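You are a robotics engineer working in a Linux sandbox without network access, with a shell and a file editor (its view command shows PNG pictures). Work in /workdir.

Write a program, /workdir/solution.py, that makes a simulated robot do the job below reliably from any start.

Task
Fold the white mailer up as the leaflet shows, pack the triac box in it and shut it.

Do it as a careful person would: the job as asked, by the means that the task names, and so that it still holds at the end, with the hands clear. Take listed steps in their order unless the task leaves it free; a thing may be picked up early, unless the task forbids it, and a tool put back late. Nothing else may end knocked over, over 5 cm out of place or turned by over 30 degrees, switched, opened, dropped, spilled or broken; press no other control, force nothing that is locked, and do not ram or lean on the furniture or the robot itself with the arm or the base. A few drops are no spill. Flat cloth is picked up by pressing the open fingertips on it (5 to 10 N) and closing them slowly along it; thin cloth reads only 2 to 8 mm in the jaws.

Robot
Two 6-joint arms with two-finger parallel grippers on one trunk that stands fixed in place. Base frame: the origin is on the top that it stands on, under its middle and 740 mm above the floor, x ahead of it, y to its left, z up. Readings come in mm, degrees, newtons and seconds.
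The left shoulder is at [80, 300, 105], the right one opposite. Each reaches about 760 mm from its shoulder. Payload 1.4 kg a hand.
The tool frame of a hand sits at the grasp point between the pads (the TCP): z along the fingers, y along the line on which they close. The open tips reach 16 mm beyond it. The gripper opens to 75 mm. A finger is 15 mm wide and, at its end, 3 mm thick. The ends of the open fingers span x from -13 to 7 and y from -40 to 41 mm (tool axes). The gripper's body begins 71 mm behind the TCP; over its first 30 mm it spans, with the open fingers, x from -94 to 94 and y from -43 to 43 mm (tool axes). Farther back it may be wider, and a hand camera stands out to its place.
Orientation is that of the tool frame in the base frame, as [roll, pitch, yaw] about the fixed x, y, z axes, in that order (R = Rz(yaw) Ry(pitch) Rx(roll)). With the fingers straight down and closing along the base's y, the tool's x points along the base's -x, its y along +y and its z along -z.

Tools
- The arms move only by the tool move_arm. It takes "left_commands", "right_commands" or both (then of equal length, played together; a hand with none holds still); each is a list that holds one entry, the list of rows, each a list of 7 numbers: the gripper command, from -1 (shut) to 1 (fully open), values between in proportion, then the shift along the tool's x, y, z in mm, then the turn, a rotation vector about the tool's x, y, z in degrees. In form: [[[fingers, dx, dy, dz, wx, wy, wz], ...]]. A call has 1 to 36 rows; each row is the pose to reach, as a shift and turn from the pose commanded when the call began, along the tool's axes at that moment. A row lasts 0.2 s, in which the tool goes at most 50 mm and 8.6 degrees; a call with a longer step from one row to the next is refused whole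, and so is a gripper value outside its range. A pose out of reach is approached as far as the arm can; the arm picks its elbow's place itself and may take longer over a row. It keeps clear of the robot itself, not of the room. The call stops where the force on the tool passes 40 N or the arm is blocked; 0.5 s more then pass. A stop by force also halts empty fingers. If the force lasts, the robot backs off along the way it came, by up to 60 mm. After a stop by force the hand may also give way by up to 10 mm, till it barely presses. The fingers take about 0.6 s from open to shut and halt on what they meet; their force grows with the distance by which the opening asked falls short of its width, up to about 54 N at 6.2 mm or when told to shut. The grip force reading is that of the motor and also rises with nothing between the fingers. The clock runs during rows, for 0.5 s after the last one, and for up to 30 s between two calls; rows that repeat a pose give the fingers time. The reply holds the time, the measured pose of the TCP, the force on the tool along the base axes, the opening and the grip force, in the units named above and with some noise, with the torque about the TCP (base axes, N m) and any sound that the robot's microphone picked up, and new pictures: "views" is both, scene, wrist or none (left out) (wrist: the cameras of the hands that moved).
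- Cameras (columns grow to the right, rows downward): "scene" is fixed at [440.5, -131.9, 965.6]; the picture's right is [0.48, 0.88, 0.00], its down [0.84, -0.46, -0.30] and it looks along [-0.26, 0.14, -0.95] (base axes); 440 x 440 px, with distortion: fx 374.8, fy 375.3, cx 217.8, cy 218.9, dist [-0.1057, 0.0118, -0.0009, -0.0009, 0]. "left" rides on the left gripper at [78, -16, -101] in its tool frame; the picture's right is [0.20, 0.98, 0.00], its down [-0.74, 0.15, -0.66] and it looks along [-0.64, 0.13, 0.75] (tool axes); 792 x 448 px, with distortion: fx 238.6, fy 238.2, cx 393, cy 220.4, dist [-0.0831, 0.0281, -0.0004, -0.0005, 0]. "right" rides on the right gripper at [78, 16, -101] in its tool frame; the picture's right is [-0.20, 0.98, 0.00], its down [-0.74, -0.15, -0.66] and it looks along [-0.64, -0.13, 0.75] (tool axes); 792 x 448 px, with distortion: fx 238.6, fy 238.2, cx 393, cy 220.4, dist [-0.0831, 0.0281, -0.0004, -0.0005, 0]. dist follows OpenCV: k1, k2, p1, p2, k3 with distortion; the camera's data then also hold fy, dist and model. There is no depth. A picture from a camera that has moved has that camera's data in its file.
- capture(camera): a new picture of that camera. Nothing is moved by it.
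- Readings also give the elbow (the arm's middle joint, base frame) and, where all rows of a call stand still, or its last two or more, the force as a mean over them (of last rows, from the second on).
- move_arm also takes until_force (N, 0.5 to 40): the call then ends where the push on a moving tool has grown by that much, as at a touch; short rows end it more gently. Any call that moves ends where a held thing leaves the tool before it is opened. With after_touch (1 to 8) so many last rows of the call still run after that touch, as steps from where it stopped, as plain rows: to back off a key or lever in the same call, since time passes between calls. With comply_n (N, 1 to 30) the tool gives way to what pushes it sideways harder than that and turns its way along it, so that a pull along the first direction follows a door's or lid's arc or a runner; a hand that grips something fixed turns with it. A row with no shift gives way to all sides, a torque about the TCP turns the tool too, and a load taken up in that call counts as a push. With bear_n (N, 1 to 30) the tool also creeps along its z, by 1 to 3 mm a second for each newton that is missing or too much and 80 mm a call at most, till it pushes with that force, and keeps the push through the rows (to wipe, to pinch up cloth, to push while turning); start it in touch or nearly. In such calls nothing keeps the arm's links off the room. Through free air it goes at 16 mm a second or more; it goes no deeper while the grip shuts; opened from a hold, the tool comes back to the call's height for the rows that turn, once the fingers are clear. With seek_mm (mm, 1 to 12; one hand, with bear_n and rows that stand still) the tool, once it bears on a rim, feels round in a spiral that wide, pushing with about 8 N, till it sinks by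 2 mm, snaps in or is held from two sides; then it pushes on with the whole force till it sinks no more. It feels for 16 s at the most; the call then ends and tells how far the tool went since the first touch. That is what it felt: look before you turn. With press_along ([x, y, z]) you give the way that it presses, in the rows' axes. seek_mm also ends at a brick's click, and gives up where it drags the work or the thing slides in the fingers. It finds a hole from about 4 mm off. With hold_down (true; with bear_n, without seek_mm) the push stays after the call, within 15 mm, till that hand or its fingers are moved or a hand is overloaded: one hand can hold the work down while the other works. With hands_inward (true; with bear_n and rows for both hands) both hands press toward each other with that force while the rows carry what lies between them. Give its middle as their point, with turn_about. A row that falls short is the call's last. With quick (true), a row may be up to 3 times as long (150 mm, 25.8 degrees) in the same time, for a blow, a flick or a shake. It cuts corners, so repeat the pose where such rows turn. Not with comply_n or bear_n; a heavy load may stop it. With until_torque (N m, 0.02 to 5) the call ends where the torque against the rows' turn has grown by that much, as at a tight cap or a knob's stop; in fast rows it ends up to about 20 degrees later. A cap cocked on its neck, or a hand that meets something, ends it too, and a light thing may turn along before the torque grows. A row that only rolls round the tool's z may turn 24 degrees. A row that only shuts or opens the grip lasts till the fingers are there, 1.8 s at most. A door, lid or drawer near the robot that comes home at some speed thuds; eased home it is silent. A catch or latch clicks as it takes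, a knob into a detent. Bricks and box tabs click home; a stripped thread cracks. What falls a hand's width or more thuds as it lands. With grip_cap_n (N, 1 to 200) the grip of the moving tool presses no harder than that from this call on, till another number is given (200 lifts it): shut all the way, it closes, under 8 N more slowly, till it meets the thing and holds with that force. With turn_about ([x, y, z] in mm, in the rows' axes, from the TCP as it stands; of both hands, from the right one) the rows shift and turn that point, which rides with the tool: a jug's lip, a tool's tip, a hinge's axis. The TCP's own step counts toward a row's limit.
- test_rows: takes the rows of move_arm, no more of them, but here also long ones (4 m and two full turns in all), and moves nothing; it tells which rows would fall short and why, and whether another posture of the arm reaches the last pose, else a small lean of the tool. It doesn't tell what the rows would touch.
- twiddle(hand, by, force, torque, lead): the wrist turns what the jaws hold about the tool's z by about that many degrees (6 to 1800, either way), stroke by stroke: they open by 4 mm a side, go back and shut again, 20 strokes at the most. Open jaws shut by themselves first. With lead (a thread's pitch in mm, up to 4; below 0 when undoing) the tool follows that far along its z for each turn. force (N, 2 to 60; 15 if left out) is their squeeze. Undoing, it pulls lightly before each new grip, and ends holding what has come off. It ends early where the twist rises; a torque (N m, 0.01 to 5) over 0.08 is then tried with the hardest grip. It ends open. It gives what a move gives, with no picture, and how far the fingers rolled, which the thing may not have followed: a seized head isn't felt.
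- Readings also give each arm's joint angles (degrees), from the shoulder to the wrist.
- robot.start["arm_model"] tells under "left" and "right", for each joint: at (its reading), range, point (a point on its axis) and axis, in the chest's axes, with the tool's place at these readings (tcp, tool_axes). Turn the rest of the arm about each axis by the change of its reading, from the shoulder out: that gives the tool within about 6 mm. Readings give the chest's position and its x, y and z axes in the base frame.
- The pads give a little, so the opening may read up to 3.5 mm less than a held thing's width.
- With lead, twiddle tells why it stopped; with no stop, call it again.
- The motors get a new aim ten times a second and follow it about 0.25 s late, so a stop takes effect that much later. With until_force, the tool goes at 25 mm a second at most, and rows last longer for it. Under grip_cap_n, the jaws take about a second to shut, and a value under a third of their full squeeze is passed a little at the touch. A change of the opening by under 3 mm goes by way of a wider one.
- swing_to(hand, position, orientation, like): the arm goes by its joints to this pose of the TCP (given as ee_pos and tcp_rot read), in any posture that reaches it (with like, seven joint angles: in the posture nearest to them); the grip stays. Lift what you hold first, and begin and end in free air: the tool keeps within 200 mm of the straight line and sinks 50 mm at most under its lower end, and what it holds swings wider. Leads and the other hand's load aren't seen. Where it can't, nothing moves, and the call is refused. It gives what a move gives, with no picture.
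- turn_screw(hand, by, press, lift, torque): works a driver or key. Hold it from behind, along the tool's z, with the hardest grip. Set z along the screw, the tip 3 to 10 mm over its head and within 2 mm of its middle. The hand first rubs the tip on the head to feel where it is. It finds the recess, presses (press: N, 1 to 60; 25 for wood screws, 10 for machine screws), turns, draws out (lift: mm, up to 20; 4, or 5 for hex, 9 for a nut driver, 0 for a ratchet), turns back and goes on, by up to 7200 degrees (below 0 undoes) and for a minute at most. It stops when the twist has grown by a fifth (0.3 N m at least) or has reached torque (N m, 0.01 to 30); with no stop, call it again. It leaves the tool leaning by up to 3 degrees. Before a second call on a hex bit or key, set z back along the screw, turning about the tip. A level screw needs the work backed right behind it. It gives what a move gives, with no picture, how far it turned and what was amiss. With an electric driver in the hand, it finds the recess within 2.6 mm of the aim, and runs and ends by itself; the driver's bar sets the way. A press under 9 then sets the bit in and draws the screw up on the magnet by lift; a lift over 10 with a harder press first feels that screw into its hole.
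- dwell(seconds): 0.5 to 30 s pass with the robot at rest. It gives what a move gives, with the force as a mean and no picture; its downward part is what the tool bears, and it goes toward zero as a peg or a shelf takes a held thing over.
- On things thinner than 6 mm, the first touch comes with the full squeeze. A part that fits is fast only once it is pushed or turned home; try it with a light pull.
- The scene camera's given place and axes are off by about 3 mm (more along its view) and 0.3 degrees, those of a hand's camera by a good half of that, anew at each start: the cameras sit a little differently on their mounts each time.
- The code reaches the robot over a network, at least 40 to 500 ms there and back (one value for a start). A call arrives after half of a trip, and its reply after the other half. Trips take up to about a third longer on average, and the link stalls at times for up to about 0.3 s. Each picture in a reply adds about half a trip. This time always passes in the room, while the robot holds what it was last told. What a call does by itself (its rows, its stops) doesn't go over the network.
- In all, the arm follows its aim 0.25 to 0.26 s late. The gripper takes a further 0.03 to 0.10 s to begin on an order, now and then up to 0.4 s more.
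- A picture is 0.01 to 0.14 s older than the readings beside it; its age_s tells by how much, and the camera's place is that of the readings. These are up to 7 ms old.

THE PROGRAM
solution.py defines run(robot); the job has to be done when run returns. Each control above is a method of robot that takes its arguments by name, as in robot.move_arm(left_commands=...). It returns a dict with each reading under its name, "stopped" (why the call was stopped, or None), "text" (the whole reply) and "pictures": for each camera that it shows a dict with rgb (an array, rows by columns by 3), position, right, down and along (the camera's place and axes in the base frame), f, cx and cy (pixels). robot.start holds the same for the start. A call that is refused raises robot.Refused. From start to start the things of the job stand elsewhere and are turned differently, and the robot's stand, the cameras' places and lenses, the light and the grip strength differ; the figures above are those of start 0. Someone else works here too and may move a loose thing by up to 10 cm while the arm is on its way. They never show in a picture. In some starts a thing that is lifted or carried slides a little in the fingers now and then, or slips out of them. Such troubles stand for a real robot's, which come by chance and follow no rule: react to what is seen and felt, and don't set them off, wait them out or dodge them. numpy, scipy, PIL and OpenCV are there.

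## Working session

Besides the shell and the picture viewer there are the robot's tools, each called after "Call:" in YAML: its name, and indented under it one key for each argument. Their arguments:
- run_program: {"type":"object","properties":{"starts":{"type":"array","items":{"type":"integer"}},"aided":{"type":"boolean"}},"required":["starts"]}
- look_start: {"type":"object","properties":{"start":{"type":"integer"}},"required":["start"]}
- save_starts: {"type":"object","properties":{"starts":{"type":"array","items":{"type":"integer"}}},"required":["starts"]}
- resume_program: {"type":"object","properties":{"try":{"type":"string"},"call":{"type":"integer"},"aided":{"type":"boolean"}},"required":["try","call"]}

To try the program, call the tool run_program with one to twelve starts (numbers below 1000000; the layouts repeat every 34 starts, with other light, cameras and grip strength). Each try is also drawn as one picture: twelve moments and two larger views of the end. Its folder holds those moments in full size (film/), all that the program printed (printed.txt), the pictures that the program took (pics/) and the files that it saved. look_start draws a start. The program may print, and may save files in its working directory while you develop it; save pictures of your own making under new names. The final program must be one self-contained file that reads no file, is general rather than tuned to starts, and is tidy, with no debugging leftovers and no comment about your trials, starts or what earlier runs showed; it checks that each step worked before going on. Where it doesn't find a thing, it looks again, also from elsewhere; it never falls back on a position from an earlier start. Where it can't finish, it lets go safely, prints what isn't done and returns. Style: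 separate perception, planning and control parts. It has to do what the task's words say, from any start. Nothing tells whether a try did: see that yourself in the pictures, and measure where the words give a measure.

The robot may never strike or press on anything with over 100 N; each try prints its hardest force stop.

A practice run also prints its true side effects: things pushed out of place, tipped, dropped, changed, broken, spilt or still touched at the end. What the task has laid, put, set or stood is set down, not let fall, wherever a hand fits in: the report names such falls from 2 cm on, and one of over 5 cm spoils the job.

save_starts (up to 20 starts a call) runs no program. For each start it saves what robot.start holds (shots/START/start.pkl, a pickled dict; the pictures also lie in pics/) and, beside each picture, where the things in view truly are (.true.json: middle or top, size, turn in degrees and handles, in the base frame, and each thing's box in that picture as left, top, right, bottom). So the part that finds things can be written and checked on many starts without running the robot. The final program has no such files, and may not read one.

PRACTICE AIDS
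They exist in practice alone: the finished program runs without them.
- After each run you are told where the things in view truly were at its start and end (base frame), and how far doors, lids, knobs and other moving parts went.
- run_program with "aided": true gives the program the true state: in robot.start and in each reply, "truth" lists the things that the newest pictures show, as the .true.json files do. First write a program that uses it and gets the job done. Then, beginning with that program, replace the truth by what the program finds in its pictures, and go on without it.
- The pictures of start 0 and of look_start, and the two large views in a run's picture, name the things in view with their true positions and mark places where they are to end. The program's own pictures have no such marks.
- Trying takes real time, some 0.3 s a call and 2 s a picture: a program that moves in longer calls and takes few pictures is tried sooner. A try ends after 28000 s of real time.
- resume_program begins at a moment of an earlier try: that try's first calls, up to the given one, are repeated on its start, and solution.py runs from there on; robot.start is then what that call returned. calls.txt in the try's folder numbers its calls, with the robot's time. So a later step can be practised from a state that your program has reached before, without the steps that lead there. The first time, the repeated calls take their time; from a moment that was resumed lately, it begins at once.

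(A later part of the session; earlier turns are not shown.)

```bash
cd /workdir; cat dev/st0.py dev/st1.py dev/st2.py dev/st3.py dev/st4.py
```

```text
from rig import *
def park(b):
    t=truth_of(b.r)['box'];c=np.array(t['centre'][:2]+[0.]);b.F=np.eye(4)
    def P(az,p): return tip_pose(R_of([*cs(az),0],[0,0,-1]),p)
    a=t['yaw']+360
    b.move(left=[(P(a,c+[0,0,70]),1),P(a,c+[0,0,8])],hold=1);b.move(left=(None,-1),hold=3,grip_cap_n=20)
    b.move(left=[P(a,c+[0,0,14]),P(180,[225,365,14]),P(180,[225,365,7])],hold=1)
    b.move(left=(None,1),hold=3,grip_cap_n=200);b.move(left=[P(180,[225,365,90]),P(180,[300,340,130])]);b.sync()
def slot_move(b,h,sx,dirx,goal):
    M=fit_truth(b.r) if not b.dry else b.M;b.M=M
    R=Ry(-7*sx)@R_of([0,dirx,0],[0,0,-1]);tip=np.array([-.5,-38.7*sx*dirx,16.]);S=np.array([81.75*sx,0,0])
    def PS(M,p,F=(0,0,0)): return loaded(h,M@tip_pose(R,p,tip),np.array(F,float),tip)
    b.move(**{h:(None,1)});b.swing(h,PS(M,S+[-3*sx,0,30]));b.look(1 if h=='right' else -1);M=b.E[h]@b.M
    b.move(**{h:[PS(M,S+[-3*sx,0,8]),PS(M,S+[-3*sx,0,3],[0,0,-3])]},hold=1)
    b.move(**{h:[PS(M,S+[d*sx,0,2],M[:3,:3]@[2.5*sx,0,-3]) for d in (0,3,6)]},hold=1,views='wrist');b.say('slot',geo.tf(inv(M)@b.where(h),tip))
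    y0=np.degrees(np.arctan2(M[1,0],M[0,0]))%360;sg=np.sign(goal[2]-y0)
    def Mat(u): return b.E[h]@pose(Rz(y0+(goal[2]-y0)*u),b.M[:3,3]+(np.r_[goal[:2],0]-b.M[:3,3])*min(1,2*u))
    def at(u,tw,fr=2):
        v=(Mat(u+.005)-Mat(max(u-.005,0)))@np.r_[S,1]
        return PS(Mat(u)@turn([0,0,1],S,tw),S+[0,0,1],fr*unit(v[:3])+[0,0,-2])
    b.move(**{h:[at(u,sg*min(11,u*100)) for u in np.linspace(0,1,25)[1:]]},step=8,turn=4,hold=1)
    b.move(**{h:at(1,0,0)},hold=1,turn=4)
    T=b.where(h);b.move(**{h:[T,shifted(T,[0,0,30])]},views='scene');b.sync();b.say(tstr(b.r))
    if b.dry: b.M=Mat(1)
def prepare(b):
    park(b)
    slot_move(b,'right',1,1,(295,50,180))
    b.move(right=shifted(b.cmd['right'],[0,0,40]));b.swing('right',tip_pose(hand_R(30,10),[290,-200,110]));b.shot('scene');b.sync()
    b.want=dict(b.cmd);b.frame(90);b.E={h:np.eye(4) for h in HANDS};b.tell('ready')
from rig import *
from model import panel_poses
def hold(b,s,R,x,y,f=20,g=None):
    b.go(s,[K(R,[x,y,30],g=g),K(R,[x,y,8])],step=14);b.go(s,K(R,[x,y,1],[0,0,-f]),hold=1,step=12);b.held=(s,R,x,y)
def unhold(b,up=30):
    s,R,x,y=b.held;b.go(s,[K(R,[x,y,6]),K(R,[x,y,up])])
def SP(t): return Ry(t)@R_of([0,-1,0],[0,0,-1])     # jaws along X, camera to the front, body leaning out by t
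def JR(t,l=0): return Ry(t)@Rx(l)@R_of([0,-1,0],[0,0,-1])
def G(w): return w/37.5-1
def lower_tip(w): return np.array([0,-w/2 if (SP(0)@[0,1,0])[0]<0 else w/2,16.])
def at(b,s):
    h=ARM[s];return np.diag([s,1,1.])@geo.tf(inv(b.F)@inv(b.E[h])@b.where(h),b.tip[h])
def pry(b,s,hinge,edge,y,top,N,lift,down=4,w=40,lean=16,n=6,k=.6):
    tip=lower_tip(w);R=SP(lean)
    b.glide(s,K(R,[edge+8,y,25],g=G(w),tip=tip),hold=1);b.look(s)
    b.go(s,[K(R,[edge+8,y,5],tip=tip),K(R,[edge+8,y,0],[0,0,-down],tip=tip)],hold=1,step=10);z=1 if b.dry else at(b,s)[2]
    b.go(s,[K(R,[edge+8,y,z],[-.9*down,0,-down],tip=tip),K(R,[edge,y,z],[-.9*down,0,-down],tip=tip),K(R,[edge,y,z],[-5-.5*down,0,-down],tip=tip)],hold=1,step=6)
    b.tell('in',s);L=(edge if b.dry else at(b,s)[0])-hinge;ks=[K(R,[hinge+L,y,z],[-5,0,0],tip=tip)]
    b.go(s,ks[0])
    for a in np.linspace(0,top,n+1)[1:]:
        c,sn=cs(a);f=lift*min(1,a/25);m=5+(N-5)*min(1,a/15)
        ks.append(K(SP(lean-a*k),[hinge+L*c,y,z+L*sn],[-m*c-f*sn,0,-m*sn+f*c],tip=tip))
    for k_ in ks[1:]: b.go(s,k_,step=8,turn=4);b.tell('lift',s)
    c,sn=cs(top*.5)
    b.go(s,[K(SP(lean-top*k/2),[hinge+L*c,y,1+L*sn],[-3*c,0,-3*sn],tip=tip),K(SP(lean),[edge+12,y,5+L*sn],tip=tip)],hold=1);b.tell('off',s)
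def arc(hinge,y,a,r,f,lean,name):
    c,sn=cs(a);return K(SP(lean),[hinge+r*c+3.5*sn,y,1.5+r*sn-3.5*c],[-f*sn,0,f*c],g=-1,ang={name:a})
def press_down(b,s,name,y,lean,forces,dwell,r=39):
    for a,f in forces:
        k=arc(51.5,y,a,r,0,lean,name);k['F']=f*np.array([-cs(15)[1],0,-cs(15)[0]]);b.go(s,k,step=5,hold=2);b.tell('f%d'%f,s)
    b.snap((180,10));b.wait(dwell);b.tell('dwell',s)
def back_wall(b,s=1):
    b.tag='bw';R=SP(49)
    b.glide(-s,K(R,[30,0,50],g=-1),hold=1);b.look(-s);hold(b,-s,R,30,0);b.tell('hold',-s)
    R=SP(57);y=98
    b.glide(s,K(R,[205,y,30],g=-1),hold=1);b.look(s)
    b.go(s,[K(R,[205,y,-22]),K(R,[172,y,-22])],hold=1,step=12);b.tell('under',s)
    def wing(a,f): return K(R,[51.5+118*cs(a)[0],y,118*cs(a)[1]],f*np.array([-cs(a)[1],0,cs(a)[0]]),ang=dict(B=max(a*.9,50*(f==0)),L=min(12,a*.5)*(f>0)))
    b.go(s,[wing(a,2) for a in (10,25,42,60,76,90,105)],step=14,hold=10);b.tell('wing',s)
    b.go(s,[wing(a,0) for a in (90,70,50,38)]+[K(SP(62),[140,60,45]),K(SP(62),[105,0,28])],step=20,hold=1);b.tell('off',s)
    push_arc(b,s,'B',0,39,[(48,0,62),(62,3.5,60),(80,6,57),(98,7,52),(116,7,45),(135,7,37)])
    unhold(b,12);b.go(-s,[K(SP(49),[120,0,25]),K(SP(45),[220,0,30])],step=30);b.tell('left',s)
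    press_down(b,s,'B',0,30,((143,12),(148,17)),20)
    b.go(s,[arc(51.5,0,a,35,0,55 if a<120 else 35,'B') for a in (140,130,110,90,75)]+[K(R,[140,0,50],ang=dict(B=90,L=0))],hold=1);b.tell('free',s)
    b.go(-s,K(SP(45),[130,30,50]))
def polar(b,s):
    p=at(b,s);x,z=p[0]-51.5,p[2]-1.5;r=np.hypot(x,z);return np.degrees(np.arctan2(z,x)+3.5/r),r
def push_arc(b,s,name,y,r,steps,out=.7):
    extra=0
    for a,f,lean in steps:
        k=arc(51.5,y,a,r,f+extra,lean,name);k['F']+=out*np.array([cs(a)[0],0,cs(a)[1]]);b.go(s,k,step=8,hold=1);b.tell('a%d'%a,s)
        if not b.dry:
            am,rm=polar(b,s);extra=np.clip(extra+.13*(a-am),-2,6);b.say('    a%d r%d x%.1f'%(am,rm,extra))
def front_wall(b,s=-1):
    b.tag='fw';R=JR(0,25)
    b.go(-s,[K(SP(50),[190,0,70]),K(JR(30,25),[160,-30,235]),K(JR(22,30),[50,-30,235]),K(JR(15,30),[-45,-30,225]),K(JR(3,28),[-45,-25,130]),K(R,[-40,-10,50])],step=35,hold=1);b.look(-s);b.go(-s,K(R,[0,-5,35]));hold(b,-s,R,0,-5,24);b.tell('hold',-s)
    R=SP(55);y=70
    b.go(s,K(R,[120,y,25]),hold=1);b.look(s);b.go(s,[K(R,[120,y,-18]),K(R,[90,y,-18])],hold=1,step=12);b.tell('under',s)
    b.go(s,arc(51.5,y,0,39,2,55,'F'));push_arc(b,s,'F',y,40,[(15,4,55),(32,5.5,55),(50,6.5,55),(68,7,55),(86,7,55),(104,7,55),(120,7,55),(135,7,55)])
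    press_down(b,s,'F',y,55,((143,11),(148,15)),20,40)
    b.go(s,[arc(51.5,y,a,39,0,55,'F') for a in (140,130,110,90,75)]+[K(R,[110,y,50],ang=dict(F=90))],hold=1);b.tell('free',s)
    unhold(b,70);b.go(s,K(SP(30),[230,0,90]));b.shot('scene');b.sync();b.tell('done')
from st1 import *
def HR(t,l=0): return Rx(l)@Ry(t)@R_of([1,0,0],[0,0,-1])    # jaws along Y, camera outward, body leaning out by t and to the front by l
GRIP=(40,-52.5,26)
def take(b,s,t=40):
    b.tag='take';x,y,z=GRIP;R=b.R=HR(t)
    b.glide(s,K(R,[x,y,75],g=G(30)),hold=1);b.look(s)
    b.go(s,K(R,[x,y,z]),hold=1,step=14);b.go(s,K(R,[x,y,z],g=-1),hold=3);b.tell('take',s)
def carry(b,s,goal,up=8):
    x,y,z=GRIP;R=b.R;M0=b.M;y0=np.degrees(np.arctan2(M0[1,0],M0[0,0]));d=(goal[2]-y0+180)%360-180;n=int(abs(d)/8)+3;ks=[]
    for u,h in [(0,up)]+[(u,up) for u in np.linspace(0,1,n)[1:]]+[(1,0)]:
        b.M=b.F=pose(Rz(y0+d*u),M0[:3,3]+(np.r_[goal[:2],0]-M0[:3,3])*u);ks+=b.keys(s,K(R,[x,y,z+h]))
    b.move(**{ARM[s]:ks},step=12,hold=1);b.sync();b.tell('carry',s)
def own(s,n): return ('r' if s>0 else 'l')+n
def on(b,s,n,ang,p):
    """point p of a flat panel and the panel's inward normal, in the side's frame"""
    A={('r'+k[1:] if k[0]==own(s,'') else k):v for k,v in b.ang.items() if k[0]!=own(-s,'')};A.update({('r'+k if k not in 'FBLT' else k):v for k,v in ang.items()})
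    T=panel_poses(A)['r'+n if n not in 'FBLT' else n];return geo.tf(T,np.array(p,float)),T[:3,2]
def retilt(b,s,t=40,f=8):
    x,y,z=GRIP;b.go(s,K(b.R,[x,y,z],g=G(16)),hold=1);b.R=HR(t);b.go(s,K(b.R,[x,y,z]),hold=1);b.go(s,K(b.R,[x,y,z],g=-1),hold=2);b.go(s,K(b.R,[x,y,z],[0,0,-f]));b.tell('grip',s)
def ear(b,s,n,top=146,dwell=12):
    b.tag=n;sg=1 if n=='be' else -1;R=HR(42,28) if sg>0 else HR(45,0)
    def key(a,f,r=40,d=4.5):
        p,nn=on(b,s,n,{n:a},[85+r,sg*74,1.5-d]);return K(R if sg<0 or a>40 else HR(50,0 if a<0 else 12),p,f*nn,g=-1,ang={own(s,n):max(a,0)} if f else None)
    k=key(-20,0,43,12);b.glide(s,K(k['R'],k['p']+[35,0,15],g=-1),hold=1);b.look(s);k=key(-20,0,43,12)
    b.go(s,[K(k['R'],k['p']+[25,0,0]),k],step=15)
    for A in ((-10,10,30,50,70,90),(110,130,top)):
        b.go(s,[key(a,1.5) for a in A],step=12,hold=1);b.tell('a%d'%A[-1],s)
    b.snap((200,40));b.wait(dwell);b.tell('dwell',s)
    k=key(90,0,38,6);b.go(s,[key(a,0,38,6) for a in (140,120)]+[k,K(R,k['p']+[15,0,45],ang={own(s,n):90}),K(R,[150,0,70])],step=15);b.tell('free',s)
def nudge_wall(b,s):
    b.tag='nudge';R=HR(58)
    b.go(s,[K(HR(50),[160,40,100]),K(R,[150,100,108]),K(R,[98,100,108])],step=25);b.go(s,K(R,[98,42,108]),step=10,hold=2);b.tell('nudge',s)
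    b.go(s,[K(R,[98,70,108]),K(R,[150,70,108])],step=15);b.tell('after',s)
from st2 import *
def JR(t,l=0): return Ry(t)@Rx(l)@R_of([0,-1,0],[0,0,-1])   # jaws along X, leaning out by t, to the front by l
def chain_pt(b,s,o,t,i,x=174,d=1.5):
    return on(b,s,'i',dict(o=o,t=t,i=i),[x,-7,-d])
def A3(s,o,t,i): return {own(s,'o'):o,own(s,'t'):t,own(s,'i'):i}
def raise_box(b,s,up,roll,f=0):
    x,y,z=GRIP;b.go(s,K(Ry(roll)@b.R,[x,y,z+up],[0,0,-f]),hold=1,step=10)
def side_up(b,s):
    b.tag='side';R=Rz(15)@JR(54)
    b.glide(s,K(R,[220,0,40],g=-1),hold=1);b.look(s)
    raise_box(b,-s,12,4);b.tell('raised',-s)
    b.go(s,[K(R,[215,0,8]),K(R,[174,0,7])],hold=1,step=12);b.tell('under',s)
    b.go(s,K(R,[174,0,16]));raise_box(b,-s,-1,0);raise_box(b,-s,0,0,8);b.tell('down',s,-s);b.frame(0)
    for (o,t),w,l in (((16,8),0,0),((40,8),0,5),((62,8),0,12),((85,8),20,20),((91,30),42,28)):
        p,n=chain_pt(b,s,o,t,8)
        b.go(s,K(Rz(15*(o<70))@JR(54,l),p,n*min(2.5,o/20),g=G(w),tip=[0,w/2+1.2,16],ang=A3(s,o,t,8)),step=12,hold=1)
    b.snap((180,10))
def heard(b): return b.dry or 'click' in b.r['text'].split('heard')[-1]
def side_over(b,s):
    h=ARM[s]
    def key(t_,i_,lean,f):
        p,n=chain_pt(b,s,91,t_,i_,d=0);c,sn=cs(lean);w=(90.5-p[0])/c if lean>0 else (90.5-p[0])*c-(50-p[2])*sn
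        return K(JR(lean,36),p,n*f,g=G(w),tip=[0,w/2,16],ang=A3(s,91,t_,i_))
    for a in ((52,10,50,3),(74,10,40,3),(96,10,30,3),(96,27,16,3),(96,43,3,2),(96,57,-8,1)):
        b.go(s,key(*a),step=8,turn=5,hold=1);b.tell('a%d'%(a[0]+a[1]),s)
    b.snap((180,10))
    for rock in (8,11,14):
        b.go(s,K(JR(-rock,36),[82,-7,21],g=-1,ang=A3(s,90,80,90)),hold=4,grip_cap_n=20);b.tell('pinch',s)
        b.go(s,K(JR(rock*.7,36),[84,-7,22],ang=A3(s,90,80,100)),hold=2,turn=3);b.tell('rock',s)
        b.go(s,K(JR(0,36),[84.6,-7,22]),hold=2,turn=3);b.tell('level',s)
        if b.dry or b.r[h+'_grip_width']<12: break
        b.go(s,K(JR(-rock,36),[79,-7,21],g=G(25)),hold=2)
    b.go(s,K(JR(0,36),[84.6,-7,18],[0,0,-16],g=-1),hold=2,step=4,grip_cap_n=12);b.tell('push',s);ok=heard(b)
    b.go(s,K(JR(0,36),[84.6,-7,18]));b.go(s,K(JR(0,36),[84.6,-7,18],g=G(26)),hold=2,grip_cap_n=200);b.tell('open',s)
    b.go(s,K(JR(10,36),[90,-25,80]),hold=1);b.tell('free',s);b.shot(h);assert b.dry or b.ang[own(s,'o')]>85
from st3 import *
def release(b,s):
    x,y,z=GRIP;R=b.R;b.go(s,K(R,[x,y,z]));b.go(s,K(R,[x,y,z],g=G(18)),hold=2);b.go(s,[K(R,[x+10,y,70]),K(R,[150,y,100])],step=25);b.tell('rel',s)
def swap(b,s,goal):
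    release(b,-s);b.frame(0);take(b,s);carry(b,s,goal);b.frame(0);b.look(s);raise_box(b,s,0,0,8);b.frame(0)
def pack(b):
    b.tag='pack';t=truth_of(b.r).get('box') or dict(centre=[230,360],yaw=180);c=np.array(t['centre'][:2]+[0.]);a=t['yaw']%360
    def P(az,p): return tip_pose(R_of([*cs(az),0],[0,0,-1]),p)
    b.swing('left',P(a,c+[0,0,80]));b.move(left=[(None,1),P(a,c+[0,0,8])],hold=1);b.move(left=(None,-1),hold=3,grip_cap_n=20);b.move(left=P(a,c+[0,0,75]));b.sync()
    R=HR(0);b.glide(-1,K(R,[130,-12,75]),hold=1);b.look(-1);b.go(-1,[K(R,[0,-12,72]),K(R,[0,-3,70])],hold=1);b.go(-1,K(R,[0,-3,11],[0,0,-3]),step=12,hold=2);b.tell('down',-1)
    b.go(-1,K(R,[0,-3,11],g=G(63)),hold=3,grip_cap_n=200);b.go(-1,[K(R,[0,-6,70]),K(R,[130,-20,80])]);b.tell('packed',-1)
```

```bash
cd /workdir; cat dev/geo.py dev/track.py dev/dry.py dev/snaps.py dev/show.py dev/hist.py o; ls runs | tail -5; ls runs/035_start33 runs/035_start33/film; cat runs/035_start33/out.txt | tail -30
```

```text
from base import *
from model import PANELS,panel_poses,inside
from scipy.spatial import ConvexHull,cKDTree
from functools import lru_cache
def box(x,y,z): return np.array([[a,b,c] for a in x for b in y for c in z],float)
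def cyl(a,b,r,n=10):
    a=np.array(a,float);b=np.array(b,float);z=unit(b-a);x=unit(np.cross(z,[.3,.5,.8]));y=np.cross(z,x);t=np.arange(n)*2*np.pi/n
    c=r*(np.outer(np.cos(t),x)+np.outer(np.sin(t),y));return np.r_[a+c,b+c]
def surf(V,st=4):
    H=ConvexHull(V);out=[]
    for f in H.simplices:
        a,b,c=V[f];n=int(max(np.linalg.norm(b-a),np.linalg.norm(c-a),np.linalg.norm(c-b))/st)+1
        u,v=np.meshgrid(np.arange(n+1),np.arange(n+1));m=u+v<=n
        out.append(a+np.outer(u[m]/n,b-a)+np.outer(v[m]/n,c-a))
    P=np.concatenate(out);return P[np.unique(np.round(P/st*1.3),axis=0,return_index=True)[1]]
SEC=[(0,-7,2.3),(21,-25,6),(41,-42,11.5),(52,-58,17),(61,-93,22),(70,-93,25)]
@lru_cache(None)
def hand_parts(h,w):
    P=[]
    for sg in (1,-1):
        for A,B in zip(SEC,SEC[1:]):
            P.append(('tip' if A[0]<20 else 'fing',np.concatenate([box([x,6.5],[sg*w/2,sg*(w/2+t)],[16-d]) for d,x,t in (A,B)])))
    P.append(('body',box([-94,10],[-43,43],[-51,-80])));P.append(('body',cyl([-44,0,-80],[-44,0,-195],33)))
    cy=16 if h=='right' else -16
    P.append(('cam',cyl([74,cy,-97],[98,cy*1.3,-125],20)));P.append(('cam',cyl([-15,0,-125],[90,cy,-122],7)))
    return P,[(n,surf(V,3 if n=='tip' else 6)) for n,V in P]
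def tf(T,P): return P@T[:3,:3].T+T[:3,3]
def arm_parts(h,T):
    q=ik(h,T)
    if np.isnan(q).any(): return []
    P,A,_=chain(h);_,L=fk(h,q,True);J=[tf(L[i],P[i]) for i in range(6)]
    return [('arm',cyl(J[0]*[1,1,0],J[1],45)),('arm',cyl(J[1],J[2],38)),('arm',cyl(J[2],J[3],35)),('arm',cyl(J[3],J[4],33))]
POST=[cyl([0,0,0],[0,0,35],50),cyl([0,0,35],[0,0,75],35),cyl([0,0,75],[-170,0,700],20)]
def panel_dist(n,Tn,P):
    Q=tf(inv(Tn),P);poly=np.array(PANELS[n][3],float);dz=abs(Q[:,2]-1.5)-1.5
    k=np.where(dz<40)[0]
    if not len(k): return 40
    Q=Q[k];dz=dz[k];a=poly;e=np.roll(poly,-1,0)-a;d=Q[:,None,:2]-a
    u=np.clip((d*e).sum(2)/(e*e).sum(1),0,1);dx=np.linalg.norm(d-u[...,None]*e,axis=2).min(1)*np.where(inside(poly,Q[:,:2]),-1,1)
    return np.where(dx>0,np.hypot(dx,np.maximum(dz,0)),dz).min()
def cloud(h,T,w): return [(n,tf(T,P)) for n,P in hand_parts(h,round(w))[1]]
def report(Ts,ws,M=None,ang=None,lim=8):
    out=[];C={}
    for h,T in Ts.items():
        q=ik(h,T);m=margin(h,T)
        if m<8: out.append('%s.lim%s'%(h[0],np.round(q)))
        c=cloud(h,T,ws[h]);C[h]=np.concatenate([P for n,P in c]+[surf(V,15) for n,V in arm_parts(h,T)])
        for kind in ('fing','body','cam'):
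            P=np.concatenate([P for n,P in c if n==kind]);on=P[P[:,0]<352]
            if len(on) and on[:,2].min()<lim: out.append('%s.%s-table %d'%(h[0],kind,on[:,2].min()))
        d=POSTT.query(C[h])[0].min()
        if d<20: out.append('%s-post %d'%(h[0],d))
        if M is not None:
            PP=panel_poses(ang)
            for kind in ('tip','fing','body','cam'):
                P=np.concatenate([P for n,P in c if n==kind])
                s=' '.join('%s%+d'%(n,round(d)) for n in PANELS for d in [panel_dist(n,M@PP[n],P)] if d<(3 if kind=='tip' else lim) )
                if s: out.append('%s.%s[%s]'%(h[0],kind,s))
    if len(C)==2:
        d=cKDTree(C['left']).query(C['right'],distance_upper_bound=30)[0].min()
        if d<25: out.append('HANDS %d'%d)
    return ' '.join(out)
POSTT=cKDTree(np.concatenate([surf(V,8) for V in POST]))
def draw(Ts,ws,M,ang,az=200,el=30,scale=1.3,size=(520,420),centre=None,extra=()):
    z=-np.array([np.cos(np.radians(el))*np.cos(np.radians(az)),np.cos(np.radians(el))*np.sin(np.radians(az)),np.sin(np.radians(el))])
    x=unit(np.cross(z,[0,0,1.]));V=np.c_[x,np.cross(z,x),z];c=M[:3,3]+[0,0,70] if centre is None else centre
    W,H=size;img=np.full((H,W,3),(170,130,90),np.uint8);zb=np.full((H,W),1e9)
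    def tri(P,col):
        Q=(P-c)@V;uv=Q[:,:2]*scale+[W/2,H/2];n=np.cross(Q[1]-Q[0],Q[2]-Q[0])
        if abs(n[2])<1e-6: return
        lo=np.clip(np.floor(uv.min(0)),0,[W,H]).astype(int);hi=np.clip(np.ceil(uv.max(0))+1,0,[W,H]).astype(int)
        if (hi<=lo).any(): return
        m=np.zeros((hi[1]-lo[1],hi[0]-lo[0]),np.uint8);cv2.fillPoly(m,[np.round((uv-lo)*16).astype(np.int32)],1,shift=4)
        yy,xx=np.nonzero(m);yy+=lo[1];xx+=lo[0]
        d=np.clip(Q[0,2]-(n[0]*(xx-uv[0,0])+n[1]*(yy-uv[0,1]))/scale/n[2],Q[:,2].min(),Q[:,2].max());k=d<zb[yy,xx]
        zb[yy[k],xx[k]]=d[k];img[yy[k],xx[k]]=np.array(col)*(0.45+0.55*abs(unit(n)@unit([.4,.6,.7])))
    def solid(P,col):
        for f in ConvexHull(P).simplices: tri(P[f],col)
    PP=panel_poses(ang)
    for i,n in enumerate(PANELS):
        p=np.array(PANELS[n][3],float);solid(tf(M@PP[n],np.r_[np.c_[p,0*p[:,0]],np.c_[p,0*p[:,0]+3]]),(255-25*(i%3),255-15*(i%4),255))
    for h,T in Ts.items():
        col=(90,200,90) if h=='left' else (90,90,230)
        for n,P in hand_parts(h,round(ws[h]))[0]: solid(tf(T,P),col)
        for n,P in arm_parts(h,T)[2:]: solid(P,np.array(col)*.7)
    for P in extra: solid(P,(60,60,60))
    return img
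from base import *
from model import PANELS,NAMES,panel_poses,inside,RIM,proj,sample,nudge,campose
import geo
from geo import tf
POLY={n:np.array(PANELS[n][3],float) for n in NAMES}
IDX=RIM[:,0].astype(int);CUT=RIM[:,7]<2
def subtree(n): return [n]+[k for c in NAMES if PANELS[c][0]==n for k in subtree(c)]
def hull_mask(c,Tc,parts,grow):
    m=np.zeros(c['rgb'].shape[:2],np.uint8)
    for P in parts:
        z=(P-Tc[:3,3])@Tc[:3,2]
        if z.max()<20: continue
        i,j=np.triu_indices(len(P),1);u=np.linspace(0,1,5)[:,None,None];Q=(P[i]*u+P[j]*(1-u)).reshape(-1,3);Q=Q[(Q-Tc[:3,3])@Tc[:3,2]>15]
        cv2.fillConvexPoly(m,cv2.convexHull(proj(c,Tc,Q).astype(np.int32)),1)
    return cv2.dilate(m,np.ones((2*grow+1,)*2,np.uint8))
def robot_mask(c,Tc,Ts,ws,own):
    parts=list(geo.POST)
    for h,T in Ts.items():
        parts+=[tf(T,P) for n,P in geo.hand_parts(h,round(ws[h]))[0] if not (h==own and n=='cam')]
        parts+=[P for n,P in geo.arm_parts(h,T)]
    return hull_mask(c,Tc,parts,3)
def first_hit(PP,eye,P,skip=None):
    """fraction of the way from the eye to P at which the card is first met"""
    best=np.full(len(P),np.inf)
    for k,n in enumerate(NAMES):
        I=inv(PP[n]);e=tf(I,eye);d=tf(I,P)-e;face=3. if e[2]>1.5 else 0.
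        with np.errstate(all='ignore'): t=(face-e[2])/d[:,2]
        q=e[:2]+t[:,None]*d[:,:2];lo,hi=POLY[n].min(0),POLY[n].max(0)
        m=(t>0)&(t<best)&(q>lo).all(1)&(q<hi).all(1)
        if skip is not None: m&=skip!=k
        m[m]=inside(POLY[n],q[m]);best[m]=t[m]
    return best
class View:
    def __init__(s,c,Tc,mask):
        s.c=c;s.Tc=Tc;s.mask=mask;s.lg=np.log(c['rgb'][...,0].astype(np.float32)+25);s.G={}
    def grad(s,sig):
        if sig not in s.G:
            g=cv2.GaussianBlur(s.lg,(0,0),sig);s.G[sig]=np.dstack([cv2.Sobel(g,cv2.CV_32F,1,0),cv2.Sobel(g,cv2.CV_32F,0,1)])*np.hypot(sig,1)/8
        return s.G[sig]
    def edges(s,T,ang,panels=None):
        """T: camera in the mailer frame -> visible outline samples (panel index, local point), pixels, outward normals"""
        PP=panel_poses(ang);A=np.array([PP[n] for n in NAMES]);sel=np.ones(len(RIM),bool) if panels is None else np.isin(IDX,[NAMES.index(n) for n in panels])
        S=RIM[sel];k=IDX[sel];R=A[k,:3,:3];eye=T[:3,3];z0=np.zeros(len(S))
        e=np.einsum('nji,nj->ni',R,eye-A[k,:3,3]);up=e[:,2]>1.5
        L=np.c_[S[:,1:3],3.*up];P=np.einsum('nij,nj->ni',R,L)+A[k,:3,3]
        N=np.einsum('nij,nj->ni',R,np.c_[S[:,5:7],z0]);Tn=np.einsum('nij,nj->ni',R,np.c_[S[:,3:5],z0])
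        uv=proj(s.c,T,P);t=proj(s.c,T,P+.2*Tn)-uv;ln=np.linalg.norm(t,axis=1)+1e-9;n=np.c_[t[:,1],-t[:,0]]/ln[:,None]
        out=((proj(s.c,T,P+N)-uv)*n).sum(1);n*=np.sign(out)[:,None]
        rim=((proj(s.c,T,P+R[:,:,2]*np.where(up,-3,3)[:,None])-uv)*n).sum(1)
        H,W=s.mask.shape;ok=(uv>4).all(1)&(uv<[W-5,H-5]).all(1)&((P-eye)@T[:3,2]>25)&(abs(out)>.12*ln/.2)
        ok[ok]=s.mask[uv[ok,1].astype(int),uv[ok,0].astype(int)]==0
        i=np.where(ok)[0];dist=np.linalg.norm(P[i]-eye,axis=1)
        seen=first_hit(PP,eye,P[i]-1.5*N[i],k[i])>1-1/dist
        side=np.cross(Tn[i],P[i]-eye);side*=(np.sign((side*N[i]).sum(1))/np.linalg.norm(side,axis=1))[:,None]
        free=np.isinf(first_hit(PP,eye,P[i]+side*(2+dist*.01)[:,None]))
        i=i[seen&(free|(CUT[sel][i]&(rim[i]>.8)))]
        return k[i],L[i],uv[i],n[i],np.minimum(ln[i]/.2*4/3,1)
    def score(s,T,ang,sig=1.5,panels=None):
        k,L,uv,n,w=s.edges(T,ang,panels)
        return float((w*(np.clip(-(sample(s.grad(sig),uv)*n).sum(1),-.02,.12)-.025)).sum()) if len(k) else 0.
def points(k,L,ang):
    PP=panel_poses(ang);A=np.array([PP[n] for n in NAMES]);return np.einsum('nij,nj->ni',A[k,:3,:3],L)+A[k,:3,3]
def planar(x): return pose(rotv([0,0,x[2]]),[x[0],x[1],0])
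def slide(v,M,ang,reach,swing,sig,step):
    T=inv(M)@v.Tc;k,L,uv,n,w=v.edges(T,ang);P=points(k,L,ang);G=v.grad(sig);best=(-1e9,M)
    if len(P)<10: return M
    g=np.arange(-reach,reach+.01,step);D=np.array([[a,b,0] for a in g for b in g])
    for a in np.arange(-swing,swing+.01,step/2):
        uv=proj(v.c,T,P@rotv([0,0,a]).T+D[:,None]);sc=(w*np.clip(-(sample(G,uv)*n).sum(2),-.02,.12)).sum(1)
        if sc.max()>best[0]: best=(sc.max(),M@planar([*D[sc.argmax(),:2],a]))
    return best[1]
def refine(v,M,ang,free=(),cam_sd=(1.5,.4),move_sd=(10,5),rads=(6,4,3,2,2),ang_sd=6):
    free=list(free);x=np.zeros(9+len(free));sd=np.r_[move_sd[0],move_sd[0],move_sd[1],[cam_sd[0]]*3,[cam_sd[1]]*3,[ang_sd]*len(free)]
    def state(x): return inv(M@planar(x))@nudge(v.Tc,x[3:9]),{**ang,**{n:ang.get(n,0)+d for n,d in zip(free,x[9:])}}
    for rad in rads:
        k,L,uv,n,w0=v.edges(*state(x))
        if len(k)<10: return dict(M=M,T=inv(M)@v.Tc,ang=ang,good=0,n=len(k),sd={},k=k,uv=uv,ok=np.zeros(len(k),bool),cov=np.diag(sd**2))
        off=np.arange(-rad-1.5,rad+1.51,.5);pr=sample(v.lg,uv[:,None]+off[:,None]*n[:,None]);pr=np.exp(pr);g=(pr[:,:-4]-pr[:,4:])/pr.max(1,keepdims=True);o=off[2:-2]
        j=np.clip((g*np.exp(-.5*(o/rad/1.2)**2)).argmax(1),1,len(o)-2);i=np.arange(len(j));a,b,d=g[i,j-1],g[i,j],g[i,j+1]
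        e=o[j]+.25*np.clip((a-d)/np.minimum(a-2*b+d,-1e-6),-2,2);ok=(b>.07)&(abs(e)<rad)
        def f(x):
            T,A=state(x);return (proj(v.c,T,points(k,L,A))*n).sum(1)
        tgt=(uv*n).sum(1)+e;f0=f(x);J=np.stack([(f(x+.01*u)-f0)/.01 for u in np.eye(len(x))],1);dx=np.zeros(len(x))
        for it in range(4):
            r=tgt-f0-J@dx;w=ok*w0/(1+(r/(rad*.3))**2)**2*.5
            H=J.T@(J*w[:,None])+np.diag(sd**-2.);dx=np.linalg.solve(H,J.T@(w*(tgt-f0))-x/sd**2)
        x=x+dx
    T,A=state(x);ok&=abs(r)<1.2;C=np.linalg.inv(H)
    return dict(M=M@planar(x),T=T,ang=A,good=int(ok.sum()),n=len(k),sd=dict(zip(free,np.sqrt(np.diag(C))[9:])),k=k,uv=uv,ok=ok,cov=C,cam=x[3:9])
def sweep(v,T,ang,name,lo,hi,st=2,panels=None):
    A=np.arange(lo,hi+.1,st);sc=np.array([v.score(T,{**ang,name:a},1.5,panels or [name]) for a in A]);return A[sc.argmax()],sc.max()
def overlay(v,fit,flip=True):
    im=v.c['rgb'][:,:,::-1].copy();im[v.mask>0]=im[v.mask>0]*.7+[0,0,50]
    for p,o in zip(fit['uv'],fit['ok']): cv2.circle(im,tuple((p*8).astype(int)),6,(0,255,0) if o else (0,0,255),-1,cv2.LINE_AA,3)
    return im[::-1,::-1].copy() if flip else im
import sys,os,runpy,json; sys.path.insert(0,'/workdir/dev')
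from mot import *
class Dry:
    dry=True
    class Refused(Exception): pass
    def __init__(s,n):
        s.start=pickle.load(open(f'/workdir/shots/{n}/start.pkl','rb'));s.start['truth']=json.load(open(f'/workdir/shots/{n}/pics/000_scene.true.json'))['things']
        s.T={h:read(s.start,h) for h in HANDS};s.n=0
    def rep(s):
        r=dict(s.start);s.n+=1
        for h in HANDS: r[h+'_ee_pos']=s.T[h][:3,3];r[h+'_tcp_rot']=Rot.from_matrix(s.T[h][:3,:3]).as_euler('xyz',degrees=True)
        return r
    def move_arm(s,**k):
        for h in HANDS:
            if h+'_commands' in k:
                rows=np.array(k[h+'_commands'][0]);s.T[h]=s.T[h]@pose(rotv(rows[-1,4:]),rows[-1,1:4])
        return s.rep()
    def swing_to(s,hand,position,orientation,like=None):
        s.T[hand]=pose(Rot.from_euler('xyz',orientation,degrees=True).as_matrix(),position);return s.rep()
    def capture(s,camera): return s.rep()
    def dwell(s,seconds): return s.rep()
os.chdir('/tmp');runpy.run_path('/workdir/solution.py')['run'](Dry(int(sys.argv[1])))
import re
last=None
for l in open('/tmp/out.txt'):
    if not re.search('fing|body|cam|HANDS|lim|LIMIT|post',l): continue
    l=re.sub(r' [lr]\.tip\[[^]]*\]','',l.strip());k=re.sub(r'[-+.\d ]','',l.split(']',1)[-1])
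    if k!=last: print(l[:170])
    last=k
import sys,glob,pickle; sys.path.insert(0,'/workdir/dev')
from geo import *
d='/tmp' if sys.argv[1]=='dry' else sorted(glob.glob('/workdir/runs/*'),key=lambda p:int(p.split('/')[-1].split('_')[0]))[-1]
S=pickle.load(open(d+'/snaps.pkl','rb'))
if len(sys.argv)>2: S=eval('S['+sys.argv[2]+']') if ':' in sys.argv[2] else [S[int(i)] for i in sys.argv[2].split(',')]
ims=[]
for tag,Ts,ws,M,ang,views in S:
    for v in views:
        im=draw(Ts,ws,M,ang,*v,size=(440,340),scale=1.05);cv2.putText(im,tag,(5,20),0,0.7,(0,0,0),2);ims.append(im)
n=min(3,len(ims))
while len(ims)%n: ims.append(ims[0]*0)
cv2.imwrite('/workdir/v/a.png',np.vstack([np.hstack(ims[i:i+n]) for i in range(0,len(ims),n)]))
import sys,glob,os,cv2,numpy as np
if os.path.exists('/workdir/v/a.png'): os.remove('/workdir/v/a.png')
d=sorted(glob.glob('/workdir/runs/*'),key=lambda p:int(p.split('/')[-1].split('_')[0]))[-1] if len(sys.argv)<2 or sys.argv[1]=='-' else glob.glob('/workdir/runs/'+sys.argv[1]+'*')[0]
f=[x for x in sorted(glob.glob(d+'/pics/*.png')) if '000_' not in x]
if len(sys.argv)>3: f=sorted(glob.glob(d+'/'+sys.argv[3]+'*.png'))
if len(sys.argv)>2: f=eval('f['+sys.argv[2]+']') if ':' in sys.argv[2] else [f[int(i)] for i in sys.argv[2].split(',')]
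ims=[]
for x in f:
    im=cv2.imread(x)
    if 'scene' in x: im=cv2.copyMakeBorder(im,4,4,176,176,0)
    elif len(sys.argv)<4: im=im[::-1,::-1].copy()
    cv2.putText(im,x.split('/')[-1][:-4],(5,25),0,0.9,(0,0,255),2);ims.append(im)
n=2 if len(ims)<=4 else 3
if n==3: ims=[cv2.resize(i,None,fx=2/3,fy=2/3,interpolation=cv2.INTER_AREA) for i in ims]
while len(ims)%n: ims.append(ims[0]*0)
cv2.imwrite('/workdir/v/a.png',np.vstack([np.hstack(ims[i:i+n]) for i in range(0,len(ims),n)]))
import sys,glob,pickle
d=sorted(glob.glob('/workdir/runs/*'),key=lambda p:int(p.split('/')[-1].split('_')[0]))[-1]
L=pickle.load(open(d+'/log.pkl','rb'));last=None
for i in range(int(sys.argv[1]),len(L)):
    t=[round(L[i][2].get(k,0),1) for k in sys.argv[2:]]
    if t!=last: print('#%d'%(i+1),*t,end='; ')
    last=t
#!/bin/bash
d=$(ls -d /workdir/runs/* | sort -V | tail -1); date +%T; cat $d/out.txt; grep -A12 Traceback $d/printed.txt | tail -5
grep -h -B8 'out of reach' $d/replies.txt | grep -E '^#|out of reach' | cut -c1-170 | head
031_start33
032_start33
033_start33
034_start33
035_start33
runs/035_start33:
calls.txt
film
film.png
fit120.png
fit126.png
fit130.png
fit133.png
fit140.png
fit147.png
fit182.png
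log.pkl
out.txt
pics
printed.txt
replies.txt
snaps.pkl
solution.py

runs/035_start33/film:
00_254s.png
01_268s.png
02_284s.png
03_318s.png
04_336s.png
05_354s.png
06_377s.png
07_398s.png
08_420s.png
09_461s.png
10_464s.png
11_464s.png
a90 #135 r[89 -15 24] e[-1 -4 0] F[2 -2 -1] w0 M0,0,0°t1| rfe91  
a146 #136 r[54 -29 24] e[0 -4 1] F[1 1 0] w0 M0,0,0°t1| rfe157  
dwell #137 r[54 -29 24] e[-1 -4 1] F[1 1 0] w0 M0,0,0°t1|  
free #138 r[151 -1 69] e[1 -1 -1] F[0 -1 -2] w0 M0,0,0°t1| rfe94  
look right 89 181 [ 0.8 -4.4 -1.6]
a90 #142 r[87 11 27] e[-2 -3 1] F[2 0 0] w0 M0,0,0°t0| rbe91  
a146 #143 r[54 28 26] e[0 1 1] F[1 -1 0] w0 M0,0,0°t0| rbe143  
dwell #144 r[54 28 27] e[0 2 1] F[0 0 -1] w0 M0,0,0°t0|  
free #145 r[149 1 71] e[-1 1 1] F[-1 0 1] w0 M0,0,0°t0| rbe86  
look right 138 287 [-7.5 -5.2 -0.1]
raised#148 l[43 -54 35] e[3 -2 -3] F[-1 -1 -2] w2 M-1,-1,0°t3|  
under #149 r[175 1 6] e[1 1 -1] F[2 0 0] w0 M-5,-2,1°t2| ro3  
down #152 r[175 1 13] e[1 1 -3] F[2 0 -1] w0 l[45 -56 25] e[5 -4 -1] F[4 -1 11] w2 M-3,-1,1°t0| ro9 rt6 ri5  
a62 #158 r[53 -9 73] e[-2 -2 3] F[0 2 3] w56 M0,0,0°t0| rbe92 ro91 rt52 ri12  
a84 #159 r[52 -9 51] e[2 -2 -5] F[0 1 2] w53 M0,0,0°t0| rbe90 rt89  
a106 #160 r[53 -8 40] e[2 -1 -1] F[1 -1 4] w46 M0,0,0°t0| ro88 rt98 ri22  
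a123 #161 r[56 -8 31] e[2 -1 -2] F[1 0 3] w37 M0,0,0°t0| ri39  
a139 #162 r[59 -7 28] e[-1 0 2] F[-1 1 3] w31 M0,0,0°t0| rfe91 ri46  
a153 #163 r[62 -8 24] e[-4 -1 2] F[-2 1 0] w28 M0,0,0°t0| rfe89 ri56  
pinch #164 r[79 -6 26] e[-3 1 5] F[0 -1 3] w19 M0,0,0°t0| rfe91 ro90 rt78 ri88  
rock #165 r[81 -5 25] e[-3 2 3] F[-3 -2 4] w10 M1,0,0°t0| rt70 ri108  
level #166 r[82 -6 24] e[-2 1 2] F[1 -1 1] w9 M1,0,0°t0| rt75 ri105  
push #167 r[82 -9 21] e[-3 -2 3] F[1 -2 18] w9 M1,0,0°t0| rfe89 rt81 ri100   heard: click
open #169 r[82 -6 24] e[-3 1 6] F[1 -1 0] w26 M1,0,0°t0|  
free #170 r[91 -24 78] e[1 1 -2] F[0 0 -1] w26 M1,0,0°t0|  
rel #175 l[150 -53 99] e[0 0 -1] F[-1 0 0] w17 M3,1,0°t0|  
look left 3 23 [-0.3 -1.7  0.2]
down #184 l[1 -6 12] e[1 -3 1] F[-3 1 3] w51 M0,0,0°t0|  
packed#186 l[128 -21 79] e[-2 -1 -1] F[-1 1 1] w63 M0,0,0°t0|  
end #187 M0,0,0°t0|  
```

View /workdir/runs/035_start33/film.png

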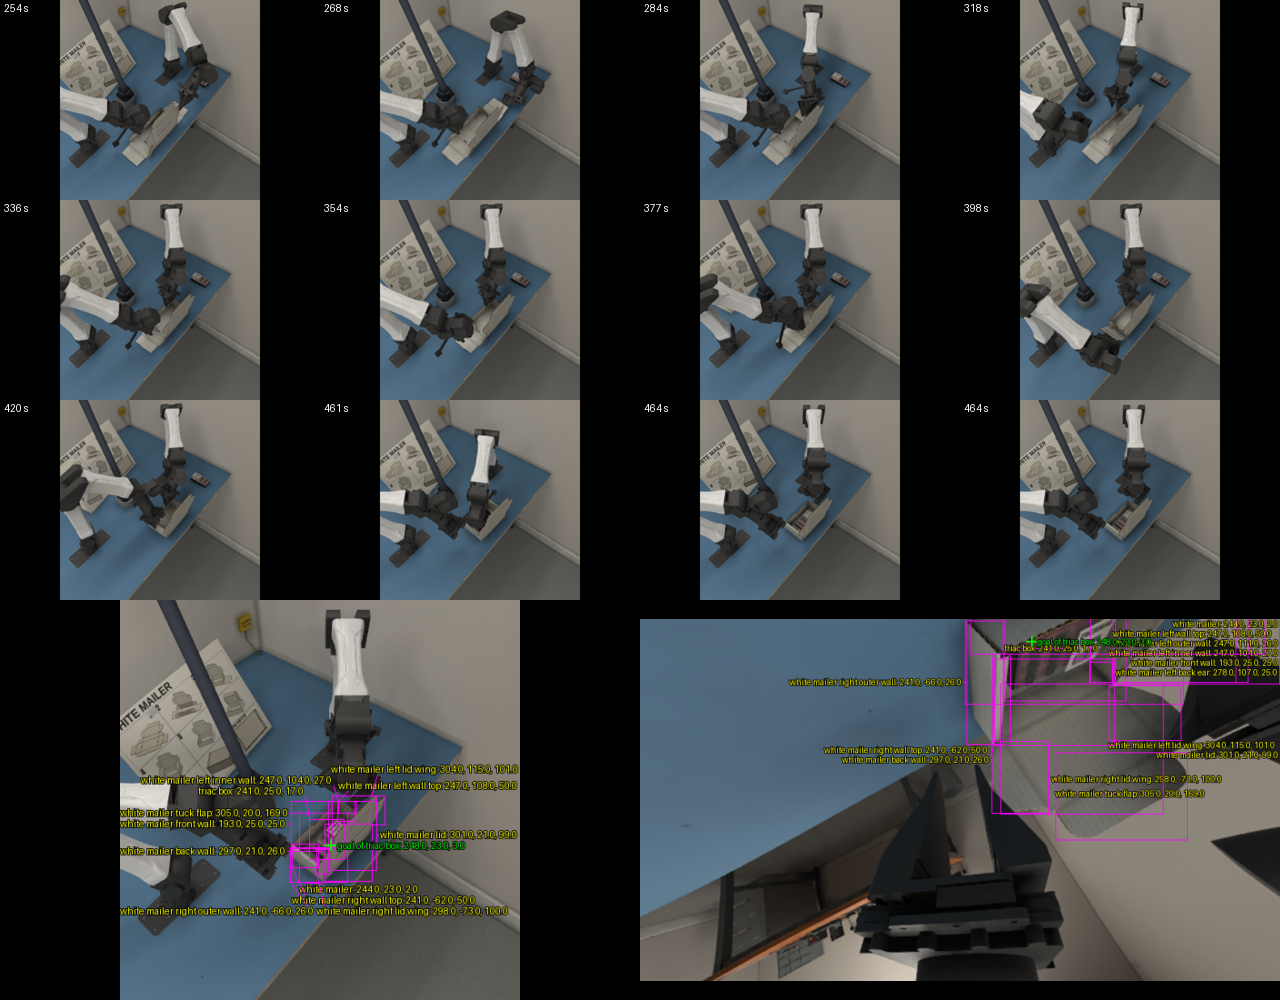

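```bash
cd /workdir; ls v pics start0 start0/pics; tail -30 runs/035_start33/replies.txt | cut -c1-300; cat runs/035_start33/printed.txt | tail; python - <<'E'
import json
t=json.load(open('shots/33/pics/000_scene.true.json'))
for x in t['things']:
    if 'lid' in x['name'] or 'flap' in x['name'] or x['name'] in('white mailer','triac box') : print(x)
print({k:v for k,v in t.items() if k!='things'})
E
```

```text
pics:

start0:
pics

start0/pics:
000_left.json
000_left.png
000_right.json
000_right.png
000_scene.json
000_scene.png

v:
008_start0.png
008_start33.png
a.png
m0.png
m1.png
s0.png
right_force: [-0.6, 0.6, 0.6]
right_mean force: [0.11, 0.49, 0.11]
right_torque: [-0.01, 0.02, -0.02]
right_grip_width: 26.3
right_grasp_force: 0.0
right_joint angles: [48.2, -38.2, 0.0, 137.8, 42.9, 100.9, 50.1]
right_elbow: [-34.7, -406.0, 312.8]
left joints allow a turn about the tool's z of: [90.0, -150.0]
chest position: [0.1, -0.0, 105.1]
chest axes: [[1.0, 0.0, 0.0], [0.0, 1.0, 0.0], [0.0, 0.0, 1.0]]
#186 clock: 463.7
left_ee_pos: [225.0, 144.4, 94.1]
left_tcp_rot: [-179.9, 1.9, 88.8]
left_force: [1.3, -1.4, 0.6]
left_torque: [0.01, 0.01, 0.01]
left_grip_width: 63.0
left_grasp_force: 0.1
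left_joint angles: [49.7, -3.8, 0.0, 115.0, 67.5, 88.6, -41.5]
left_elbow: [63.6, 295.3, 369.4]
right_ee_pos: [215.1, -124.3, 120.4]
right_tcp_rot: [154.5, 30.4, 167.4]
right_force: [-0.4, -0.7, 0.7]
right_torque: [-0.02, 0.0, 0.01]
right_grip_width: 26.3
right_grasp_force: 0.1
right_joint angles: [48.2, -38.2, 0.0, 137.8, 42.9, 100.9, 50.1]
right_elbow: [-34.7, -406.0, 312.8]
left joints allow a turn about the tool's z of: [70.0, -170.0]
chest position: [0.1, -0.0, 105.1]
chest axes: [[1.0, 0.0, 0.0], [0.0, 1.0, 0.0], [0.0, 0.0, 1.0]]
{'name': 'white mailer', 'centre': [252.0, -7.0, 2.0], 'size': [176.0, 103.0, 3.0], 'yaw': 89.0, 'tilt': 0, 'foot_top_z': [0.0, 3.0], 'box': [182, 242, 270, 323]}
{'name': 'triac box', 'centre': [228.0, 252.0, 14.0], 'size': [100.0, 52.0, 28.0], 'yaw': -118.0, 'tilt': 0, 'foot_top_z': [0.0, 28.0], 'box': [261, 184, 307, 217]}
{'name': 'white mailer right lid wing', 'centre': [104.0, 91.0, 2.0], 'handles': [[93.0, 105.0, 2.0]], 'moves': 'turns', 'axis': [1.0, -0.03, 0.0], 'pivot': [106.0, 73.0, 2.0], 'now': 0.0, 'shut_open': [90.0, 0.0], 'box': [187, 208, 216, 234]}
{'name': 'white mailer left lid wing', 'centre': [99.0, -98.0, 2.0], 'handles': [[88.0, -111.0, 2.0]], 'moves': 'turns', 'axis': [-1.0, 0.03, 0.0], 'pivot': [102.0, -81.0, 2.0], 'now': 0.0, 'shut_open': [90.0, 0.0], 'box': [132, 254, 168, 281]}
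{'time_s': 0.0}
```

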